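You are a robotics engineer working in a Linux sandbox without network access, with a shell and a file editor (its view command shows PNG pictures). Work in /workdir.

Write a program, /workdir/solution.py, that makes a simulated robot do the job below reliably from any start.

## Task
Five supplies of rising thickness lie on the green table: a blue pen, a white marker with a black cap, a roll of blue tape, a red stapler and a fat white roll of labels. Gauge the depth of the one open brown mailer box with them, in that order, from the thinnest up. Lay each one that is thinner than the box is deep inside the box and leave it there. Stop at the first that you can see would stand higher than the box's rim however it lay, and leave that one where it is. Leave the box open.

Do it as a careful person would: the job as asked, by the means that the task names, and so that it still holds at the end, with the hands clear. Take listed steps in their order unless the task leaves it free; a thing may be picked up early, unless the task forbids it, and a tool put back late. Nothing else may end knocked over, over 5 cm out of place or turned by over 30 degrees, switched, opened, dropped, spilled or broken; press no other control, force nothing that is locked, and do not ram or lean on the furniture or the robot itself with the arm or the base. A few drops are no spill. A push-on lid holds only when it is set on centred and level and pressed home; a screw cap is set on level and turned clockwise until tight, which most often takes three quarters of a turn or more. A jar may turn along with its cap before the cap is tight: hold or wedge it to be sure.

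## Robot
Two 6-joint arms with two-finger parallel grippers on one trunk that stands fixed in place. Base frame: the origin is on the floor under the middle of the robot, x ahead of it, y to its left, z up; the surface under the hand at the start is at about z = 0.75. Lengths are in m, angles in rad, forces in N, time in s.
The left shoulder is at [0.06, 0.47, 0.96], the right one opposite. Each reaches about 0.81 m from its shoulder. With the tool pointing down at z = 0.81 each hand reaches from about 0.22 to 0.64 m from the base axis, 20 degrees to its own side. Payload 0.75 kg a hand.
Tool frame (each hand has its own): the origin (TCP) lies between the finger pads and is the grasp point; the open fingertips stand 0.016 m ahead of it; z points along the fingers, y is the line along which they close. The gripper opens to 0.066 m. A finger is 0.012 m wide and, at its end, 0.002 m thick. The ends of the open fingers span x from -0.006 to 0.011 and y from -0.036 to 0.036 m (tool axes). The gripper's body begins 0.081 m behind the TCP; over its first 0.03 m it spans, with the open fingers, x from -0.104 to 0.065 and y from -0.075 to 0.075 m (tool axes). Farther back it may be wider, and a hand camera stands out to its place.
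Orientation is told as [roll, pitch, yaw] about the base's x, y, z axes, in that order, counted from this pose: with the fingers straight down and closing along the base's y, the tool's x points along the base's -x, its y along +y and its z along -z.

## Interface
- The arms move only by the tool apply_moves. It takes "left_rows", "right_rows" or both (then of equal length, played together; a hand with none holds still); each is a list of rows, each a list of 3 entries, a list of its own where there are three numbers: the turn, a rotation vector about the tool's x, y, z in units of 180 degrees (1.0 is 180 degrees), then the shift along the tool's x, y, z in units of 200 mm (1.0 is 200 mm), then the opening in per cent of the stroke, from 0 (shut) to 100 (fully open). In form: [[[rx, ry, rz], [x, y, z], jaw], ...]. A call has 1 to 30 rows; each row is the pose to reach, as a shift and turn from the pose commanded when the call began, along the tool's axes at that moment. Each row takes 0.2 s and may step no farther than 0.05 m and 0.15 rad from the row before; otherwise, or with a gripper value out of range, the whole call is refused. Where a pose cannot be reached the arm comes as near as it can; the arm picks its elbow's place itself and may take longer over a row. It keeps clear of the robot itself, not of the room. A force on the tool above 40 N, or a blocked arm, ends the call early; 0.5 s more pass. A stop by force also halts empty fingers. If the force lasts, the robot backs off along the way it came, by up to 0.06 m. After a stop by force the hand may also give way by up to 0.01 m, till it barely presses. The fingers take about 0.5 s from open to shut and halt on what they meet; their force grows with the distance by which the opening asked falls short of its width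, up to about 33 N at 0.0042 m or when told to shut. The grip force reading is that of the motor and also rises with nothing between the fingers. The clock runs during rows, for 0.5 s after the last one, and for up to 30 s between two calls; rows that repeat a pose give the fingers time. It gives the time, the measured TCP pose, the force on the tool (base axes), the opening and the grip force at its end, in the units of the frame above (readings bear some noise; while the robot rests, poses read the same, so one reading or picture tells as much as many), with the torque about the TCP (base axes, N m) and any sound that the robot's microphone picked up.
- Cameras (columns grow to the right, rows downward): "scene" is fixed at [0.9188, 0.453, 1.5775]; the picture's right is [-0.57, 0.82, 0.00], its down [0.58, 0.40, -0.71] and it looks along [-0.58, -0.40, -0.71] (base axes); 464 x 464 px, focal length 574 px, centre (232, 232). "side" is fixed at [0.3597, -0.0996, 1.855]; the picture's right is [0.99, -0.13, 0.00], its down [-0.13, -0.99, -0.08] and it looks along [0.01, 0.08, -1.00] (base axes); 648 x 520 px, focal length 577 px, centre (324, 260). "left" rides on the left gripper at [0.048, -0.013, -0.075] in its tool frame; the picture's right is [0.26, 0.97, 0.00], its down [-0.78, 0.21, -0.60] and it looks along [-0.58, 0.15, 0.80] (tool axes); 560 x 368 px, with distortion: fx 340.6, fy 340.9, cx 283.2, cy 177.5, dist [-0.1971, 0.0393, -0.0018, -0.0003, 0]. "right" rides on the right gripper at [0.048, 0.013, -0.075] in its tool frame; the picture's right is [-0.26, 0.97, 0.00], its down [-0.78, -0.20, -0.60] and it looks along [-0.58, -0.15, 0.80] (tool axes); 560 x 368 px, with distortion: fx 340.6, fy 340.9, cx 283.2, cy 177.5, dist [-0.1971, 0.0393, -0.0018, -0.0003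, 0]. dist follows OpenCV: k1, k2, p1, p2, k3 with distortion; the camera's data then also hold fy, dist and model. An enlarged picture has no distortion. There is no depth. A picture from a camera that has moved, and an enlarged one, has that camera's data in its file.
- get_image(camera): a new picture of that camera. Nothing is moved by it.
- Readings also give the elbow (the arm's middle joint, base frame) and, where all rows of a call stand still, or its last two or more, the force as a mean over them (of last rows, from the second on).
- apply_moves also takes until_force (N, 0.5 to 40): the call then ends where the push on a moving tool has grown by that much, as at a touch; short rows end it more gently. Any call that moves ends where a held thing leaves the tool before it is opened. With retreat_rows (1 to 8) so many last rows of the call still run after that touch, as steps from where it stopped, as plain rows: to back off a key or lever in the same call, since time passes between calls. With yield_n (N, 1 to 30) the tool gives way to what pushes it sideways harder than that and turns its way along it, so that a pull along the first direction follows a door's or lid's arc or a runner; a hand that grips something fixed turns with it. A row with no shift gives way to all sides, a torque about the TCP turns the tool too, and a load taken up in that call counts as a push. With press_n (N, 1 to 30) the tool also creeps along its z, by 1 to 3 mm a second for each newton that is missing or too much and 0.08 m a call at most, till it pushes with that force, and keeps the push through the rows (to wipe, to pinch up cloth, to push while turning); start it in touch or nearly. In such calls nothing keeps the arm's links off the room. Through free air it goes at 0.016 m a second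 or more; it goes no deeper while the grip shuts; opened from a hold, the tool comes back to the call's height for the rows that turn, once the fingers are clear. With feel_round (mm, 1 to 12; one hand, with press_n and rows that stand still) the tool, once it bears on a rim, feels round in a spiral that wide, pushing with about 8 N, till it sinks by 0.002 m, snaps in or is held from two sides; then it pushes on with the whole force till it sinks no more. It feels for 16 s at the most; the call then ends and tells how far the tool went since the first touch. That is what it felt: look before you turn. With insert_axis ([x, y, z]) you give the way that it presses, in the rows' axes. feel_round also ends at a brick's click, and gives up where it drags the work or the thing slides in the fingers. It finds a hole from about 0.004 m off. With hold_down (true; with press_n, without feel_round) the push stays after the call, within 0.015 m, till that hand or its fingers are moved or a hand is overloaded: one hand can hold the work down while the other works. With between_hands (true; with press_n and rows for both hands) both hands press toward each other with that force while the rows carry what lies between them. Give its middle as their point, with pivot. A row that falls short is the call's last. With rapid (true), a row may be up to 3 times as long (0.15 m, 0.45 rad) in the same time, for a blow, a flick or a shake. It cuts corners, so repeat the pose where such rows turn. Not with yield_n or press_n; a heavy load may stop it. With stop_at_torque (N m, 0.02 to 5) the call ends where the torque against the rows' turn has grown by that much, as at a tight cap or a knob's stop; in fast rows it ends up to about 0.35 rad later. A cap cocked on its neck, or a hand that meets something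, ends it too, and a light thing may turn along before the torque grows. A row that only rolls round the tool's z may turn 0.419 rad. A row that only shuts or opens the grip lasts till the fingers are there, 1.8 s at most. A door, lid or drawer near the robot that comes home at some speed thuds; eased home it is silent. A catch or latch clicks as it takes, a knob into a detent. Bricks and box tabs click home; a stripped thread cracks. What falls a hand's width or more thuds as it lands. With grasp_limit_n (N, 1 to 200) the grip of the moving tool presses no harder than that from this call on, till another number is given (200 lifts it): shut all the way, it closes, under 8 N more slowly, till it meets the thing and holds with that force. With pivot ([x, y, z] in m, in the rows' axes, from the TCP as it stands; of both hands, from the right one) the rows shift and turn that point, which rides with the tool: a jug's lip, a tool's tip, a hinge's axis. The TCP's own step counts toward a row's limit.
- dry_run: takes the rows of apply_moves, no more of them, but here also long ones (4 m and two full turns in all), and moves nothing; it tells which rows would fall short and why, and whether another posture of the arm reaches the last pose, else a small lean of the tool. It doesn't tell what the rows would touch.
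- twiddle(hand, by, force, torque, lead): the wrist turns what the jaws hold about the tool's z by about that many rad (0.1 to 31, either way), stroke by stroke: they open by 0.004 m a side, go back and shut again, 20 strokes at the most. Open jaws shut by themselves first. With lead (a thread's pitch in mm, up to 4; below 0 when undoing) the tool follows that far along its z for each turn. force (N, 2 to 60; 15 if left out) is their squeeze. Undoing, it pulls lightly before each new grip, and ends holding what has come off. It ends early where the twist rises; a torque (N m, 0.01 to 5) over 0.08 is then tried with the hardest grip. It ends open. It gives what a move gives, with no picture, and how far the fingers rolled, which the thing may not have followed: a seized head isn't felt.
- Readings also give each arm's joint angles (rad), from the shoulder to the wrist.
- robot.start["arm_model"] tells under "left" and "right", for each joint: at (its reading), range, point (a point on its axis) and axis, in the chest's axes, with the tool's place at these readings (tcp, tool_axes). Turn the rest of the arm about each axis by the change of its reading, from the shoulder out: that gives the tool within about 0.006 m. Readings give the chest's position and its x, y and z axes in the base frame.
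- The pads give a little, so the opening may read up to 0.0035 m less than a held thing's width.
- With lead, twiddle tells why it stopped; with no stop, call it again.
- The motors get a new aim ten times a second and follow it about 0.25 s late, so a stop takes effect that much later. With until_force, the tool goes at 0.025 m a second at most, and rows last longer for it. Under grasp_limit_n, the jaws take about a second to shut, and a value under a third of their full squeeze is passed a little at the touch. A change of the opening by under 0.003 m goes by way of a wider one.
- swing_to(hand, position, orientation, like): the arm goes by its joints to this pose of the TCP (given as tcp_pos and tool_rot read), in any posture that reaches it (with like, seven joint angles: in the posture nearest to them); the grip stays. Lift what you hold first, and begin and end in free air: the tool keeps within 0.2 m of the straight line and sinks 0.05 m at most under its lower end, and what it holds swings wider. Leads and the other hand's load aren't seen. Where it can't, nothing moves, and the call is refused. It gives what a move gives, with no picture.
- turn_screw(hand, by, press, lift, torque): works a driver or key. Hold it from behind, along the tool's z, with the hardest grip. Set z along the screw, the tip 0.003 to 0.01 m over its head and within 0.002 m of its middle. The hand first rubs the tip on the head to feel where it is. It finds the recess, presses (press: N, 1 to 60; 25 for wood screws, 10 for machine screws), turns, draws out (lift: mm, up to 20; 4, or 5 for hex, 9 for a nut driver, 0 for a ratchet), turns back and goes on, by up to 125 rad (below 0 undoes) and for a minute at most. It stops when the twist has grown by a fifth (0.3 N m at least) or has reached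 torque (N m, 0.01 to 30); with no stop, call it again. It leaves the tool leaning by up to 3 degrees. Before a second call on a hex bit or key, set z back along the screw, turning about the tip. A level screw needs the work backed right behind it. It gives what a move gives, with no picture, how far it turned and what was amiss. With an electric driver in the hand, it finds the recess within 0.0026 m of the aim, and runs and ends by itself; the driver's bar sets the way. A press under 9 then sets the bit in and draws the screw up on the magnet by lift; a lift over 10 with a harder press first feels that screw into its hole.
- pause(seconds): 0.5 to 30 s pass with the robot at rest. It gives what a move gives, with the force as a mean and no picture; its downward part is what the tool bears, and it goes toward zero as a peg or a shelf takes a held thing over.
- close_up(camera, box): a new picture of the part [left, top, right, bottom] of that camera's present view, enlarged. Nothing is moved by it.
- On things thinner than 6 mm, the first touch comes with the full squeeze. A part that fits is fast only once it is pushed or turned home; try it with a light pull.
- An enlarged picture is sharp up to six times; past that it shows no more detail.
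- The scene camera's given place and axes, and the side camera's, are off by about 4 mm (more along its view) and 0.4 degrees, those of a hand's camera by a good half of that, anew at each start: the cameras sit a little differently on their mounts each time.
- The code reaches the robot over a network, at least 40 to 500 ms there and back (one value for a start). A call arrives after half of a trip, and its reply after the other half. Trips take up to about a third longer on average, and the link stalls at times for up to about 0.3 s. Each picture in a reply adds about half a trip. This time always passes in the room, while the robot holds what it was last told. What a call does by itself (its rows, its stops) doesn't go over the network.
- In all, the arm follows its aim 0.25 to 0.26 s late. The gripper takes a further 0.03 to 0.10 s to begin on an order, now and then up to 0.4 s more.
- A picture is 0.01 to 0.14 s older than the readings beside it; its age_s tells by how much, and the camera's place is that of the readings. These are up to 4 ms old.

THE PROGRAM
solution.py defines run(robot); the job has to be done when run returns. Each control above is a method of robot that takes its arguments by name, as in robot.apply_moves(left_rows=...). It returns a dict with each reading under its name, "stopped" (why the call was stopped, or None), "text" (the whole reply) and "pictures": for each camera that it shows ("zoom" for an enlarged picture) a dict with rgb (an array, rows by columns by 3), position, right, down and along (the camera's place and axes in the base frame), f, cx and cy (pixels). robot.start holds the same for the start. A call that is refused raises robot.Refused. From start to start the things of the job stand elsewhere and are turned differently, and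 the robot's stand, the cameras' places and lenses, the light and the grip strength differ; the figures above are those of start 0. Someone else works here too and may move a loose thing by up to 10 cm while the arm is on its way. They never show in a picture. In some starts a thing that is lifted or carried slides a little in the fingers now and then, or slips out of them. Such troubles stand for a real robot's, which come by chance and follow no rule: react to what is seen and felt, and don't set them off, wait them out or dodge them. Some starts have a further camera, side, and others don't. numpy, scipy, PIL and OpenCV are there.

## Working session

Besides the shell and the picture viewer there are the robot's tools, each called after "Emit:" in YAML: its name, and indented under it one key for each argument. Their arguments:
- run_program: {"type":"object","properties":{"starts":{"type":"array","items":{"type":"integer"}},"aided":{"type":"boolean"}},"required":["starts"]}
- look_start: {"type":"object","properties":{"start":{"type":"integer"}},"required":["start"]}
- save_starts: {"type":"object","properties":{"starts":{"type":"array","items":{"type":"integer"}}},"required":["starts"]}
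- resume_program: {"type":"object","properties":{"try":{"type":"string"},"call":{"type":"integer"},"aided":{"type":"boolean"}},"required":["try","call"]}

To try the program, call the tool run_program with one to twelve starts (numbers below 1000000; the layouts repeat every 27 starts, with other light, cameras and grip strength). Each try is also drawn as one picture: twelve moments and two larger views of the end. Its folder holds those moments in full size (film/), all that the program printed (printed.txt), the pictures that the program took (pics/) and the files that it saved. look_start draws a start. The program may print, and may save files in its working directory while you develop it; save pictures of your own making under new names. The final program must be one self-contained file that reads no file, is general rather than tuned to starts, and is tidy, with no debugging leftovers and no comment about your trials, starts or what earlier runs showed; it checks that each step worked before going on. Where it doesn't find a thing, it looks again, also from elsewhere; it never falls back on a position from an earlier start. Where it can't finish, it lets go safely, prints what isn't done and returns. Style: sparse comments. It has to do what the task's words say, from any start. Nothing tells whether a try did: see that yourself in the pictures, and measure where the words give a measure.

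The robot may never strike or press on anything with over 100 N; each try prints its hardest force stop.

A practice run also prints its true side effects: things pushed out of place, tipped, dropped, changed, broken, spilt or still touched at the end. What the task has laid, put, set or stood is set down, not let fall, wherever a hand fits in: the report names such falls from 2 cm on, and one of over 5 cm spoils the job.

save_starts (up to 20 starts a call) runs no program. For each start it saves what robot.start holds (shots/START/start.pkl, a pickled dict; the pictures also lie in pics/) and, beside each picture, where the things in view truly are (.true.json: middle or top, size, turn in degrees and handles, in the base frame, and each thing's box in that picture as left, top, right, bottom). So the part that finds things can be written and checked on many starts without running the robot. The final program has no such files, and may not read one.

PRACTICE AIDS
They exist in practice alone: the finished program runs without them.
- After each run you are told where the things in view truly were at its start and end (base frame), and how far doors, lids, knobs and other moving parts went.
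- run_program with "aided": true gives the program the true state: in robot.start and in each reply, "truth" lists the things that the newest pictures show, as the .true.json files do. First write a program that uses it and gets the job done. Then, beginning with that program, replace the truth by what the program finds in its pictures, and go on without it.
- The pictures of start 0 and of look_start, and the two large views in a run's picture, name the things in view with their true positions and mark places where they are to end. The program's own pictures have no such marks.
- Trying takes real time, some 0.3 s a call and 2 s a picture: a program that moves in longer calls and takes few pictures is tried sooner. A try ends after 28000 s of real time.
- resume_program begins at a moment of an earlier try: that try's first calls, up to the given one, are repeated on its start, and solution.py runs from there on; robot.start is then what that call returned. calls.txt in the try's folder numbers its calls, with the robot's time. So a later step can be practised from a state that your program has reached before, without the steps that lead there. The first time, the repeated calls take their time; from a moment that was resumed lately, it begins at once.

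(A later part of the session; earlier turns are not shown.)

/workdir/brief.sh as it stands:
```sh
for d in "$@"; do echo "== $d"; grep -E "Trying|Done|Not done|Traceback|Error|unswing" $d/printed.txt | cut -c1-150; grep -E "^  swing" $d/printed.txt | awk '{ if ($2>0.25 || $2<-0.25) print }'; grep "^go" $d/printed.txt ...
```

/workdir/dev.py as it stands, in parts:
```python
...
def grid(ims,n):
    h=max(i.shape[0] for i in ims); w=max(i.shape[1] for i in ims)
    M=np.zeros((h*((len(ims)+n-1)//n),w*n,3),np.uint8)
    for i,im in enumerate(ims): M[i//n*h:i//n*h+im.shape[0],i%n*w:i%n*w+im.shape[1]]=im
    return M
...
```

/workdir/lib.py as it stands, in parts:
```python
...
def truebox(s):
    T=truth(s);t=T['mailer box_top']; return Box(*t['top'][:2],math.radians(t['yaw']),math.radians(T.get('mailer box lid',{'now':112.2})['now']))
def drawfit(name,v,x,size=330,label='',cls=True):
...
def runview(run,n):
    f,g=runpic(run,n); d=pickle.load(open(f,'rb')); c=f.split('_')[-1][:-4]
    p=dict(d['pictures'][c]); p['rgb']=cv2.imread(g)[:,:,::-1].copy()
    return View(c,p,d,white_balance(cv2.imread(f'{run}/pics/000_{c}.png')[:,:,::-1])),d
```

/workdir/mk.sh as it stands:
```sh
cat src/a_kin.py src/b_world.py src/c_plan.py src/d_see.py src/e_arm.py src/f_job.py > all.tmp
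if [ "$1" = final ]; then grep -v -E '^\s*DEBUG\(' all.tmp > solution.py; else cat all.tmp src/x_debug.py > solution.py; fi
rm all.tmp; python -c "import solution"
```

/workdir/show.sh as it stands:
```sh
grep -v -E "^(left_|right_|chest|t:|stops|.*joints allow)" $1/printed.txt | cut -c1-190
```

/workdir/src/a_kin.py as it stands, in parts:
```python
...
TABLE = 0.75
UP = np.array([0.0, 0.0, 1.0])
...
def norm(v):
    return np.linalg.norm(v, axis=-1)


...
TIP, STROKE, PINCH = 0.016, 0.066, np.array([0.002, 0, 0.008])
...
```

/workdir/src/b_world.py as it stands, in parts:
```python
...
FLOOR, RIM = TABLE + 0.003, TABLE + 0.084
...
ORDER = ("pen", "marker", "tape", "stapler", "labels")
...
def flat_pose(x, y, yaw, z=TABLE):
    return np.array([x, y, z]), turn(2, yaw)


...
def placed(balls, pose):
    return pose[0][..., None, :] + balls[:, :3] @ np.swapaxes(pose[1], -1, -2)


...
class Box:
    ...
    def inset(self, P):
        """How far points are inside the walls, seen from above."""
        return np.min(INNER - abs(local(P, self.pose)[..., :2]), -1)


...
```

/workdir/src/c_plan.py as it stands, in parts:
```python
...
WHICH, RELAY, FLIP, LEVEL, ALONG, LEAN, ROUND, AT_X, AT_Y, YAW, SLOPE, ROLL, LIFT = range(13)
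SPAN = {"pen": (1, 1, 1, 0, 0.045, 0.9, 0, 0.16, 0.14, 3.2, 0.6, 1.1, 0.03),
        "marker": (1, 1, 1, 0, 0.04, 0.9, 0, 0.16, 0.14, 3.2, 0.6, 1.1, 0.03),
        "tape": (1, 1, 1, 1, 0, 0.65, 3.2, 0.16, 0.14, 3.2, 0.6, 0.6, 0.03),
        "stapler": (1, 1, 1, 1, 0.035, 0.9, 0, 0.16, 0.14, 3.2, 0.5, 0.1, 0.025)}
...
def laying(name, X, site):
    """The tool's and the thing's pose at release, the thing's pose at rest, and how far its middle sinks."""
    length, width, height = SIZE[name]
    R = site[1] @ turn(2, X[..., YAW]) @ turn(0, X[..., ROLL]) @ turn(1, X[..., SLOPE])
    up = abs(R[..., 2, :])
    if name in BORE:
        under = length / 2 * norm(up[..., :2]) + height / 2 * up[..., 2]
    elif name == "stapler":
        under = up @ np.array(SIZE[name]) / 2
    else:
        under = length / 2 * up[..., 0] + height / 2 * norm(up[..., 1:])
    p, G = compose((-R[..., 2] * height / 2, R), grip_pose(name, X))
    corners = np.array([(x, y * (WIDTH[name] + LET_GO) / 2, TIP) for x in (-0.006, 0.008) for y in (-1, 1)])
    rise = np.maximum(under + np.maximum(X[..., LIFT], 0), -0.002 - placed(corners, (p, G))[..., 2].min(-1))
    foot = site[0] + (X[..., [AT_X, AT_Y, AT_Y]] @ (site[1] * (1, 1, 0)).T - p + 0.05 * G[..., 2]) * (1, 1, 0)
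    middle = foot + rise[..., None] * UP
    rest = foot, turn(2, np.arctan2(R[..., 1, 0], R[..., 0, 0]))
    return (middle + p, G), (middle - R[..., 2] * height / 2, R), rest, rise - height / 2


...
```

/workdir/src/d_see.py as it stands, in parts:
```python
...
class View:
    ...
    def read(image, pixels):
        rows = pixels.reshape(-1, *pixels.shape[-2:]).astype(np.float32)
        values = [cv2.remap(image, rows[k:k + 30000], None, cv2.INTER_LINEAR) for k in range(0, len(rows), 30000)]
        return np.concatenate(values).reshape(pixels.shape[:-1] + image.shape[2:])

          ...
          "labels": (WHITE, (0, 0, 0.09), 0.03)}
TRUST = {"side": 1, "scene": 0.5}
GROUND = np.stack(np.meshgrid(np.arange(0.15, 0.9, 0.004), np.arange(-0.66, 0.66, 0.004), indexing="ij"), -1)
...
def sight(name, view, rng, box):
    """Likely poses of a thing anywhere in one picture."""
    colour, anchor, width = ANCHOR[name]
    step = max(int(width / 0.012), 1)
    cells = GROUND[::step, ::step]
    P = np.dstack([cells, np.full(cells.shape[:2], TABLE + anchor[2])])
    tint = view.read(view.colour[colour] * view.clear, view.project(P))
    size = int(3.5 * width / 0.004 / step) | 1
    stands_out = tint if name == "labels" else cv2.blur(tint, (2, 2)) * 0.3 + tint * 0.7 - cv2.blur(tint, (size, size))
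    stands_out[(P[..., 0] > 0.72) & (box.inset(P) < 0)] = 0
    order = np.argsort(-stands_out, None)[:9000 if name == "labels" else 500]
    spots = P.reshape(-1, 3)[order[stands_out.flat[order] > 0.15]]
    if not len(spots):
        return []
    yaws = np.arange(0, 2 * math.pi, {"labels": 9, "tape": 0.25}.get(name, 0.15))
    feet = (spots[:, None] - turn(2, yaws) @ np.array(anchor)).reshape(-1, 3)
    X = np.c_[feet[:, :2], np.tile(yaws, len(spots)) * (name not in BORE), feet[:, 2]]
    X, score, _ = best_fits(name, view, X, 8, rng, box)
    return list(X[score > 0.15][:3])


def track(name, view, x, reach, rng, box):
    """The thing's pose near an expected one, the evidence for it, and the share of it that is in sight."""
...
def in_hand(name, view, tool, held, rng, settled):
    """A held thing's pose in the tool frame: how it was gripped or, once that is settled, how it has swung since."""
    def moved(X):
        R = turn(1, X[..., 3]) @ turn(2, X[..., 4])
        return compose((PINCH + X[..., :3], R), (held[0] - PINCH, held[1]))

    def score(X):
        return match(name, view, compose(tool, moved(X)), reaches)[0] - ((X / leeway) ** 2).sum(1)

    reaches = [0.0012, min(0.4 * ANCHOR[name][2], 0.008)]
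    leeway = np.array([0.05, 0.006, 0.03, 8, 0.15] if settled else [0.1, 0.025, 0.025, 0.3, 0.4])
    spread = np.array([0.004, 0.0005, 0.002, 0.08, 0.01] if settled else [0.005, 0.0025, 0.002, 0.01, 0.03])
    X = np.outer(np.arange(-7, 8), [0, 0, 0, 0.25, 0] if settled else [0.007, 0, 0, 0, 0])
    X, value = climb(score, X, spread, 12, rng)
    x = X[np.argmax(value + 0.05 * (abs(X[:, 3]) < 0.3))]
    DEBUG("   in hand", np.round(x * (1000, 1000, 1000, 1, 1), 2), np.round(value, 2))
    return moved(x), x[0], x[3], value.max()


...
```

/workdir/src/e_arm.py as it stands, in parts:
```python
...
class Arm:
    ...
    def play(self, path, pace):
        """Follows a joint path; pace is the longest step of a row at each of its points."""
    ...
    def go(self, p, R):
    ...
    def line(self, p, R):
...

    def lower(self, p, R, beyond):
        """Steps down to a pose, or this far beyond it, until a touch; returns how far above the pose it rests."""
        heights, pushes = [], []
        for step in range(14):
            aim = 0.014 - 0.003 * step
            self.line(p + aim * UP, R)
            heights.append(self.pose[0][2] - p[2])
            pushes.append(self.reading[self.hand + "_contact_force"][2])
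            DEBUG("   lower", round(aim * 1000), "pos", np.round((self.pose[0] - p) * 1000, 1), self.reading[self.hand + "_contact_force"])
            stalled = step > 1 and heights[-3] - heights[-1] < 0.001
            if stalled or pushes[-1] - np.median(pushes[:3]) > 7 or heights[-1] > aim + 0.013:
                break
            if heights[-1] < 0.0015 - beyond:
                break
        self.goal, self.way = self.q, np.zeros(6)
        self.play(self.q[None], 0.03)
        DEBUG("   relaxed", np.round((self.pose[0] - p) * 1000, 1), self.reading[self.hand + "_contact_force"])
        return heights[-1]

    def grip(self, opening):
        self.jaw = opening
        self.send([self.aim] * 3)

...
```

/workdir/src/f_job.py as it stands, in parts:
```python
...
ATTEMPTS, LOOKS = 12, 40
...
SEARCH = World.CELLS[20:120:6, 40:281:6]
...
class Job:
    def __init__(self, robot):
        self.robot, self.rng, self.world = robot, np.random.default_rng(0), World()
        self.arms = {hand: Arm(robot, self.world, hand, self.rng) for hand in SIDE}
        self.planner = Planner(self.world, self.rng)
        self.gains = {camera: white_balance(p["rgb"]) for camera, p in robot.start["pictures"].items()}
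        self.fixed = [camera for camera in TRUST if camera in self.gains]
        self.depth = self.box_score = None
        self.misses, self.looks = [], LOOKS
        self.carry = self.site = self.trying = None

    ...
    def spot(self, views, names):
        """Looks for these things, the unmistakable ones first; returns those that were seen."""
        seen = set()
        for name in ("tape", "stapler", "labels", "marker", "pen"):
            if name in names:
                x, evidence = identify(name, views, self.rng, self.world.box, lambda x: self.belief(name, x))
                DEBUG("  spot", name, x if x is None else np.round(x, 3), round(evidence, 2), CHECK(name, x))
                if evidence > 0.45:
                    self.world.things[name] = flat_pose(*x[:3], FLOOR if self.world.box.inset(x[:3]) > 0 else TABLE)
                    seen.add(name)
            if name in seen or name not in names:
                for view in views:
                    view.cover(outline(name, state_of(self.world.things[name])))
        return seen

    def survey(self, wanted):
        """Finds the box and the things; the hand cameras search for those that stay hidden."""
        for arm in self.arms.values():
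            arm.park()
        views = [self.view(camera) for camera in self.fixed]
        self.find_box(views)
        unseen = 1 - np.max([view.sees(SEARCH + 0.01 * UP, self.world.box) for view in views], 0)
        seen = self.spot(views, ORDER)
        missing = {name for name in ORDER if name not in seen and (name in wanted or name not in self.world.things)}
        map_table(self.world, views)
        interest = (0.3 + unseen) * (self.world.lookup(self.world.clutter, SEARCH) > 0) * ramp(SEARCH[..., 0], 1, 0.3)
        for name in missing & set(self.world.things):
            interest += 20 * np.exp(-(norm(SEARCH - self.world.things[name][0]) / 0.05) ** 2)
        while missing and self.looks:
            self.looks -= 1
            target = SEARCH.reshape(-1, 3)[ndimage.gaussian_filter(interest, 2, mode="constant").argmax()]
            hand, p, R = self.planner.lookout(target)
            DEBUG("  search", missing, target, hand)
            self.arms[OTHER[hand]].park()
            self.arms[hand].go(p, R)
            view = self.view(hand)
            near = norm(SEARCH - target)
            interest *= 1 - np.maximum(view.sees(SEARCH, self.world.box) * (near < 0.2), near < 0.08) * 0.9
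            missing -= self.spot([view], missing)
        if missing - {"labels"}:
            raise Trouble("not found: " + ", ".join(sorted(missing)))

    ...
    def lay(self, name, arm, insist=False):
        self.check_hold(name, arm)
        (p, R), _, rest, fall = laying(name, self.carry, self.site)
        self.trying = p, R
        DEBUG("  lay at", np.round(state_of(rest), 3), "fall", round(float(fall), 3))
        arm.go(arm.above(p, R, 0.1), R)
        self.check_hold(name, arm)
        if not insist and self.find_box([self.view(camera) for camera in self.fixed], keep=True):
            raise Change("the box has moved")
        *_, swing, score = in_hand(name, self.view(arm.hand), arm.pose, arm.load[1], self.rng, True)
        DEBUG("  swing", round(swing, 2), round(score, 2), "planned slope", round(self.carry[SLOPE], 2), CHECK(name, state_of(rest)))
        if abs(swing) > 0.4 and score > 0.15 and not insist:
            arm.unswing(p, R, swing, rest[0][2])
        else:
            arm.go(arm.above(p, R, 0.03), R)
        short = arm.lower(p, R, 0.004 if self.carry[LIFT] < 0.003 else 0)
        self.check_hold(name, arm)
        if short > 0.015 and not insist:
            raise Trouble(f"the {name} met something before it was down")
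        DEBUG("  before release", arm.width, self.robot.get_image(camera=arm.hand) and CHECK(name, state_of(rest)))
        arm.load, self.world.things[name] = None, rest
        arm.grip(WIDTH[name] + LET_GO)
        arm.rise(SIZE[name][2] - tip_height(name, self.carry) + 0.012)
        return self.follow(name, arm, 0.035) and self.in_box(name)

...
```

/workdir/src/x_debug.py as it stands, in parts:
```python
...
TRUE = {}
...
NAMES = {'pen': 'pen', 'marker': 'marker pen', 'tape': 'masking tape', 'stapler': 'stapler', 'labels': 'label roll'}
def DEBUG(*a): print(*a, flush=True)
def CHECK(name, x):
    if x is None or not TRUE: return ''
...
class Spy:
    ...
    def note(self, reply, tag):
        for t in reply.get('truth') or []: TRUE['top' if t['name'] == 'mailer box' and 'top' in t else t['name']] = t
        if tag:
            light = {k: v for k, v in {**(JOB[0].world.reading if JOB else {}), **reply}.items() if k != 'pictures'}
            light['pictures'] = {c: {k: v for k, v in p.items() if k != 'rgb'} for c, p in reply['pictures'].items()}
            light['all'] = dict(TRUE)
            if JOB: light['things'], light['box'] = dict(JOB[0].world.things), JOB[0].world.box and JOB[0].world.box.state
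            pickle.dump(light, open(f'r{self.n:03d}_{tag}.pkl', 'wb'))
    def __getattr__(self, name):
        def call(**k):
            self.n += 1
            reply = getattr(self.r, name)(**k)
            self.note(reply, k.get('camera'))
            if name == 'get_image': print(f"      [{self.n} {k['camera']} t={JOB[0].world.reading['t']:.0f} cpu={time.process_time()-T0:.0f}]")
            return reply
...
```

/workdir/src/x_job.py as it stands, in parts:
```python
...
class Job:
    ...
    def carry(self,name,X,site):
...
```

```bash
cd /workdir && grep -n -E "^go" runs/013_start20/printed.txt | tr -d '[]' | awk '$4<20' | cut -c1-120; grep -B22 -A16 "^STOP" runs/013_start20/printed.txt | grep -v lower | cut -c1-150;  grep -B12 -A12 "^STOP" runs/013_start14/printed.txt | cut -c1-150; sh show.sh runs/013_start8 | grep -B16 -A12 "met something" | cut -c1-130; sh show.sh runs/013_start12 | grep -B8 -A22 "unswing" | cut -c1-130
```

```text
4:go left room  -12.  123.   94. 1012. ends -12. 126. len 636 True
5:go right room  -19.  115.   78. 1012. ends -19.  97. len 522 True
111:go left room 15. 43. 84. 13. ends 28. 15. len 177 True
123:go left room   10.   39.   85. 1012. ends  10. 126. len 1209 True
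205:go left room 14. 41. 93. 18. ends 27. 14. len 129 True
218:go left room   12.   48.   89. 1012. ends  12. 126. len 1170 True
251:go left room 13. 41. 81. 92. ends 24. 13. len 117 True
264:go left room   13.   34.   81. 1012. ends  13. 120. len 1155 True
go left room [  49.   39.   72. 1012.] ends [120.  58.] len 723 True
      [221 left t=383 cpu=124]
  follow stapler [-6.2 -9.3 -4.5  8. ] 0.43 0.48 | err [-8. -7.] -4 tilt 0 z [0.75, 0.782]
   relaxed [ 1.3 -1.1 -1.3] [3.0, -7.1, -0.7]
  width 0.0327 short -1.3
      [231 left t=392 cpu=124]
   in hand [ 7.59 -0.27 -3.96 -0.01  0.01] [0.06 0.09 0.08 0.09 0.1  0.1  0.1  0.11 0.15 0.12 0.13 0.13 0.04 0.03 0.04]
  lay at [0.658 0.095 2.152 0.753] fall 0.015
go left room [35. 38. 70. 20.] ends [59. 38.] len 1203 True
      [236 side t=414 cpu=130]
      [237 scene t=414 cpu=130]
box [0.655 0.019] [100.5 112.6] 0.08 0.45 False | err [ 5. -3.] 0.5 lid -0.0
      [238 left t=414 cpu=131]
   in hand [-2.53 -0.46 -1.39 -0.12  0.01] [-0.12 -0.14 -0.07 -0.07  0.08  0.08  0.18  0.18  0.15  0.07 -0.03 -0.05 -0.09 -0.08 -0.11]
  swing -0.12 0.18 planned slope 0.1 | err [-5. -3.] -3 tilt 7 z [0.854, 0.903]
go left room [23. 38. 86. 49.] ends [38. 23.] len 93 True
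STOP t: 416.9
left_tcp_pos: [0.6633, 0.1092, 0.8923]
left_tool_rot: [-0.023, 0.707, 2.143]
left_contact_force: [-22.8, 11.5, -5.7]
left_torque: [-0.21, -0.35, 0.14]
left_gripper_width: 0.0326
left_gripper_force: 28.7
left_joint angles: [0.449, 1.03, 0.0, 0.606, 0.417, 0.911, 2.442]
left_elbow: [0.3215, 0.3468, 1.0643]
right_tcp_pos: [0.0495, -0.1995, 0.972]
right_tool_rot: [0.006, -0.014, 1.569]
right_contact_force: [0.6, 1.8, 1.5]
right_torque: [-0.26, 0.11, -0.02]
right_gripper_width: 0.0559
right_gripper_force: 0.1
right_joint angles: [1.606, -0.251, 0.0, 2.142, 0.005, 1.239, 0.033]
right_elbow: [0.0607, -0.4882, 1.2644]
  spot tape [0.601 0.012 0.    0.75 ] 1.73 | err [-7.  0.] 0 tilt 0 z [0.753, 0.778]
  spot stapler [ 0.367 -0.285  2.898  0.75 ] 1.06 | err [-7.  4.] -1 tilt 0 z [0.75, 0.782]
  spot labels [ 0.312 -0.398  0.     0.75 ] 0.43 | err [-8.  1.] 0 tilt 0 z [0.75, 0.856]
  spot marker [0.56  0.161 0.322 0.75 ] 1.27 | err [-5.  1.] -1 tilt 0 z [0.753, 0.771]
  spot pen [0.511 0.041 1.724 0.75 ] 1.49 | err [-8.  1.] -0 tilt 0 z [0.753, 0.763]
   plan stapler [ 0.349  1.     0.253  0.797 -0.     0.44   0.     0.046 -0.045  0.527  0.041  0.083 -0.002] 1.88
   relay stapler [-0.984  0.     0.568 -0.32   0.005  0.195  0.    -0.074  0.017 -2.375  0.     0.     0.   ] 0.2
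go right room [  46.   38.   90. 1012.] ends [100. 106.] len 534 True
      [219 right t=602 cpu=146]
  follow stapler [-0.4 -6.7 -1.3  7.3] 0.61 0.63 | err [-8. -3.] -2 tilt 0 z [0.75, 0.782]
   lower 14 pos [ 1.6  1.  20.6] [-13.3, -6.1, 19.9]
   lower 11 pos [ 4.1  1.9 21.2] [-14.7, -4.8, 28.8]
STOP t: 608.1
left_tcp_pos: [0.0498, 0.2036, 0.9722]
left_tool_rot: [0.0, -0.005, -1.574]
left_contact_force: [-0.6, -2.2, 0.7]
left_torque: [0.21, -0.12, -0.01]
left_gripper_width: 0.0359
left_gripper_force: 0.1
left_joint angles: [1.609, -0.26, 0.0, 2.147, 0.0, 1.25, 0.033]
left_elbow: [0.0592, 0.4884, 1.2639]
right_tcp_pos: [0.363, -0.2869, 0.7888]
right_tool_rot: [0.016, -0.213, -0.282]
right_contact_force: [-2.0, -1.0, 0.8]
right_torque: [0.02, 0.03, 0.01]
  width 0.0151 short 3.0
      [193 right t=344 cpu=92]
   in hand [14.26  0.81  2.39  0.01 -0.01] [-0.19 -0.1  -0.19  0.03  0.    0.04  0.12  0.13  0.13  0.13  0.14  0.12  0.12  0.14 -0
  lay at [ 0.646 -0.067  0.922  0.753] fall 0.008
go right room [41. 41. 70. 46.] ends [41. 63.] len 549 True
      [196 side t=352 cpu=94]
      [197 scene t=352 cpu=94]
box [ 0.606 -0.021] [360.5 113. ] 0.0808 0.47 False | err [10.  3.] -0.5 lid -0.0
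      [198 right t=352 cpu=95]
   in hand [8.36 0.29 3.25 0.01 0.  ] [-0.08  0.03  0.03  0.05  0.02  0.07  0.09  0.09  0.07  0.05  0.   -0.03 -0.02 -0.01 -0.02]
  swing 0.01 0.09 planned slope -0.06 | err [ 13. -19.] 0 tilt 13 z [0.826, 0.883]
go right room [ 45.  37. 107.  66.] ends [63. 45.] len 72 True
   lower 14 pos [ 0.9  1.4 16.7] [-21.4, -15.1, 8.6]
   lower 11 pos [ 2.3  2.4 16.7] [-21.6, -15.3, 9.7]
   lower 8 pos [ 3.   2.7 16.4] [-15.9, -9.9, 9.9]
   relaxed [ 3.4  2.8 16.7] [-11.4, -8.9, 0.3]
Trying again: the tape met something before it was down.
   plan tape [-0.479  0.    -0.279 -0.148  0.    -0.617 -0.163 -0.011 -0.022  0.434 -0.19   0.093 -0.007] 1.3
  lay at [ 0.644 -0.07   0.42   0.753] fall 0.011
go right room [ 49.  84. 107.  79.] ends [53. 52.] len 126 True
      [206 side t=364 cpu=96]
      [207 scene t=364 cpu=96]
box [ 0.606 -0.021] [360.4 113.1] 0.0812 0.44 False | err [10.  3.] -0.6 lid -0.0
      [208 right t=364 cpu=97]
   in hand [10.01  0.37  4.2   0.11 -0.  ] [-0.03  0.01  0.04  0.05  0.05  0.07  0.09  0.17  0.18  0.03 -0.    0.01 -0.01 -0.03 -0
  swing 0.11 0.18 planned slope -0.19 | err [ -1. -15.] 0 tilt 6 z [0.84, 0.882]
go right room [ 39.  40. 102.  75.] ends [52. 39.] len 72 True
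   lower 14 pos [-2.  -2.3  6.8] [-20.6, -18.0, 6.0]
   lower 11 pos [-0.6 -0.9  5.5] [-21.2, -19.7, 5.7]
  lay at [ 0.484  0.003 -2.452  0.753] fall 0.004
go right room [ 32.  41. 111.  40.] ends [46. 32.] len 363 True
      [21 side t=47 cpu=18]
      [22 scene t=47 cpu=18]
box [0.599 0.005] [237.7 111.9] 0.0807 0.49 False | err [2. 2.] 1.7 lid 112.2
      [23 right t=47 cpu=19]
   in hand [-1.14  0.25  0.76 -0.41  0.  ] [-0.11  0.06  0.16  0.17  0.22  0.23  0.23  0.18  0.18  0.03  0.02  0.11  0.1   0.05  0
  swing -0.41 0.23 planned slope 0.06 | err [5. 5.] 5 tilt 68 z [0.85, 0.869]
   unswing 1 True 0.019093435525894167
go right room [ 13.  58. 112.  54.] ends [32. 13.] len 147 True
   lower 14 pos [-0.5 -1.2 11.2] [-19.5, -18.1, 4.7]
   lower 11 pos [0.4 0.  8.1] [-20.9, -18.3, 4.7]
   lower 8 pos [0.7 1.  7.7] [-8.9, -6.9, 5.6]
   lower 5 pos [0.2 0.6 3. ] [-18.8, -15.6, 5.0]
   lower 2 pos [-0.4  0.4  0. ] [-18.0, -15.8, 5.7]
   lower -1 pos [ 0.4  1.2 -2. ] [-19.4, -16.8, 6.7]
   lower -4 pos [ 0.9  2.2 -2.6] [-5.6, -5.8, 5.8]
   relaxed [ 0.8  1.8 -2.8] [-14.6, -12.1, 0.9]
      [34 right t=63 cpu=20]
  before release 0.0086 | err [3. 1.] 4 tilt 68 z [0.75, 0.771]
      [37 right t=66 cpu=20]
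  follow pen [ 2.6 -0.2 -0.8 -2.3] 0.33 0.5 | err [4. 3.] 3 tilt 54 z [0.751, 0.767]
===== marker
go right room [  27.   24.  111. 1012.] ends [ 27. 127.] len 951 True
      [39 side t=75 cpu=23]
      [40 scene t=75 cpu=23]
box [0.599 0.004] [237.2 112.4] 0.0793 0.51 False | err [-1.  4.] 0.2 lid 114.7
  spot tape [0.317 0.335 0.    0.75 ] 1.79 | err [4. 5.] 0 tilt 0 z [0.75, 0.775]
  spot stapler [ 0.285 -0.192  8.153  0.75 ] 1.44 | err [5. 7.] 0 tilt 0 z [0.75, 0.782]
  spot labels [ 0.24  -0.447  0.     0.75 ] 1.29 | err [7. 3.] 0 tilt 0 z [0.75, 0.856]
  spot marker [ 0.291 -0.055  3.498  0.75 ] 1.38 | err [7. 4.] -2 tilt 0 z [0.75, 0.768]
```

```bash
cd /workdir && python - <<'E'
from lib import *
ims=[]
for n in (5,6,8,20):
    v,d=runview('runs/013_start14',n); x=np.array([.32,-.399,0,TABLE]); rng=np.random.default_rng(0)
    x,s,sh=track('labels',v,x,.02,rng,truebox(14)); ims+=drawfit('labels',v,x,300,f'{n} {s:.2f} {sh:.2f}')
cv2.imwrite('v/c2.png',grid(ims,4))
E
grep -h "spot labels" runs/01[23]_*/printed.txt | grep -v None | tr -d '[]' | awk '{print $7}' | sort -n | head -12 | xargs
```

```text
0.27 0.35 0.35 0.4 0.4 0.41 0.43 0.43 0.43 0.44 0.7 0.78
```

View /workdir/v/c2.png

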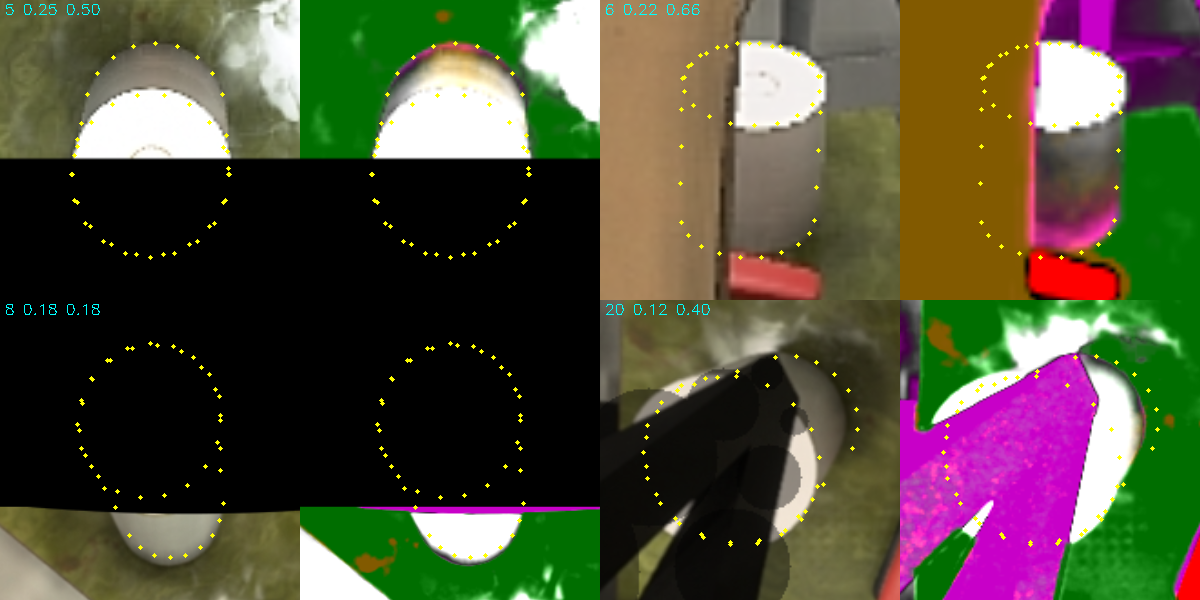

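```bash
cd /workdir && python - <<'E'
p='src/x_debug.py'; s=open(p).read()
s=s.replace("def DEBUG(*a): print(*a, flush=True)\n","""import builtins
def DEBUG(*a):
    with open('log.txt', 'a') as f: builtins.print(*a, file=f)
def print(*a): DEBUG(*a); builtins.print(*a)
""")
s=s.replace("""if name == 'get_image': print(f""","""if name == 'get_image': DEBUG(f""")
s=s.replace("""for t in reply.get('truth') or []: TRUE['top' if t['name'] == 'mailer box' and 'top' in t else t['name']] = t""",
"""for t in reply.get('truth') or []:
            if t['name'] != 'mailer box lid' or (t['now'] > 50 and t['centre'][0] < 0.95 and abs(t['centre'][1]) < 0.45): TRUE['top' if t['name'] == 'mailer box' and 'top' in t else t['name']] = t""")
open(p,'w').write(s)

p='src/d_see.py'; s=open(p).read()
s=s.replace("x = X[np.argmax(value + 0.05 * (abs(X[:, 3]) < 0.3))]","x = X[np.argmax(value + 0.06 * (abs(X[:, 3]) < SWUNG))]")
s=s.replace('TRUST = {"side"','SWUNG = 0.7\nTRUST = {"side"')
s=s.replace("return list(X[score > 0.15][:3])",'return list(X[score > (0.1 if name == "labels" else 0.15)][:3])')
open(p,'w').write(s)

p='src/c_plan.py'; s=open(p).read()
s=s.replace("-0.002 - placed(corners","-placed(corners")
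open(p,'w').write(s)

p='src/e_arm.py'; s=open(p).read()
a=s.index('    def lower('); b=s.index('    def grip(')
s=s[:a]+'''    def lower(self, p, R, beyond, back_off=0.0):
        """Steps down to a pose, or this far beyond it, until a touch; returns how far above the pose it got."""
        heights, pushes = [], []
        for step in range(14):
            aim = 0.014 - 0.003 * step
            self.line(p + aim * UP, R)
            heights.append(self.pose[0][2] - p[2])
            pushes.append(self.reading[self.hand + "_contact_force"][2])
            DEBUG("   lower", round(aim * 1000), "pos", np.round((self.pose[0] - p) * 1000, 1), self.reading[self.hand + "_contact_force"])
            touched = (step > 1 and heights[-3] - heights[-1] < 0.001 or heights[-1] > aim + 0.013
                       or pushes[-1] > min(np.median(pushes[:3]) + 7, 15))
            if touched or heights[-1] < 0.0015 - beyond:
                break
        self.goal, self.way = self.q, np.zeros(6)
        if back_off and (touched or heights[-1] > aim + 0.005):
            self.line(self.pose[0] + back_off * UP, self.pose[1])
        else:
            self.play(self.q[None], 0.03)
        DEBUG("   relaxed", np.round((self.pose[0] - p) * 1000, 1), self.reading[self.hand + "_contact_force"])
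        return heights[-1]

'''+s[b:]
open(p,'w').write(s)

p='src/f_job.py'; s=open(p).read()
s=s.replace("abs(swing) > 0.4","abs(swing) > SWUNG")
s=s.replace('''        short = arm.lower(p, R, 0.004 if self.carry[LIFT] < 0.003 else 0)
''','''        # The box is light: fingers that bear on its floor as they open would drag it along.
        boxed = rest[0][2] > TABLE
        short = arm.lower(p + 0.004 * UP, R, 0, 0.004) if boxed else arm.lower(p, R, 0.004)
''')
s=s.replace('''                if evidence > 0.45:
                    self.world.things[name] = flat_pose(*x[:3], FLOOR if self.world.box.inset(x[:3]) > 0 else TABLE)
                    seen.add(name)
''','''                if evidence > (0.45 if name in SPAN else 0.2):
                    self.world.things[name] = flat_pose(*x[:3], FLOOR if self.world.box.inset(x[:3]) > 0 else TABLE)
                    seen.add(name)
                elif x is not None:
                    self.hints.append(x[:2])
''')
s=s.replace('''        seen = self.spot(views, ORDER)
''','''        self.hints = []
        seen = self.spot(views, ORDER)
''')
s=s.replace('''        for name in missing & set(self.world.things):
            interest += 20 * np.exp(-(norm(SEARCH - self.world.things[name][0]) / 0.05) ** 2)
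        while missing and self.looks:
            self.looks -= 1
''','''        self.hints += [self.world.things[name][0][:2] for name in missing & set(self.world.things)]
        for look in range(min(self.looks, 20)):
            if missing <= ({"labels"} if look > 3 else set()):
                break
            self.looks -= 1
            while self.hints:
                interest += 20 * np.exp(-(norm(SEARCH[..., :2] - self.hints.pop()) / 0.05) ** 2) * fresh
''')
s=s.replace('''            self.arms[hand].go(p, R)
            view = self.view(hand)
            near = norm(SEARCH - target)
''','''            self.arms[hand].jaw = STROKE
            self.arms[hand].go(p, R)
            view = self.view(hand)
            near = norm(SEARCH - target)
            fresh = fresh * (near > 0.08)
''')
s=s.replace('''        self.hints = []
        seen''','''        self.hints, fresh = [], 1
        seen''')
s=s.replace("self.misses, self.looks = [], LOOKS","self.misses, self.hints, self.looks = [], [], LOOKS")
open(p,'w').write(s)
E
sed -i 's/printed.txt/log.txt/g' show.sh brief.sh; sh mk.sh; sed -n '/def spot/,/def follow/p' src/f_job.py
```

```text
    def spot(self, views, names):
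        """Looks for these things, the unmistakable ones first; returns those that were seen."""
        seen = set()
        for name in ("tape", "stapler", "labels", "marker", "pen"):
            if name in names:
                x, evidence = identify(name, views, self.rng, self.world.box, lambda x: self.belief(name, x))
                DEBUG("  spot", name, x if x is None else np.round(x, 3), round(evidence, 2), CHECK(name, x))
                if evidence > (0.45 if name in SPAN else 0.2):
                    self.world.things[name] = flat_pose(*x[:3], FLOOR if self.world.box.inset(x[:3]) > 0 else TABLE)
                    seen.add(name)
                elif x is not None:
                    self.hints.append(x[:2])
            if name in seen or name not in names:
                for view in views:
                    view.cover(outline(name, state_of(self.world.things[name])))
        return seen

    def survey(self, wanted):
        """Finds the box and the things; the hand cameras search for those that stay hidden."""
        for arm in self.arms.values():
            arm.park()
        views = [self.view(camera) for camera in self.fixed]
        self.find_box(views)
        unseen = 1 - np.max([view.sees(SEARCH + 0.01 * UP, self.world.box) for view in views], 0)
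        self.hints, fresh = [], 1
        seen = self.spot(views, ORDER)
        missing = {name for name in ORDER if name not in seen and (name in wanted or name not in self.world.things)}
        map_table(self.world, views)
        interest = (0.3 + unseen) * (self.world.lookup(self.world.clutter, SEARCH) > 0) * ramp(SEARCH[..., 0], 1, 0.3)
        self.hints += [self.world.things[name][0][:2] for name in missing & set(self.world.things)]
        for look in range(min(self.looks, 20)):
            if missing <= ({"labels"} if look > 3 else set()):
                break
            self.looks -= 1
            while self.hints:
                interest += 20 * np.exp(-(norm(SEARCH[..., :2] - self.hints.pop()) / 0.05) ** 2) * fresh
            target = SEARCH.reshape(-1, 3)[ndimage.gaussian_filter(interest, 2, mode="constant").argmax()]
            hand, p, R = self.planner.lookout(target)
            DEBUG("  search", missing, target, hand)
            self.arms[OTHER[hand]].park()
            self.arms[hand].jaw = STROKE
            self.arms[hand].go(p, R)
            view = self.view(hand)
            near = norm(SEARCH - target)
            fresh = fresh * (near > 0.08)
            interest *= 1 - np.maximum(view.sees(SEARCH, self.world.box) * (near < 0.2), near < 0.08) * 0.9
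            missing -= self.spot([view], missing)
        if missing - {"labels"}:
            raise Trouble("not found: " + ", ".join(sorted(missing)))

    def follow(self, name, arm, reach):
```

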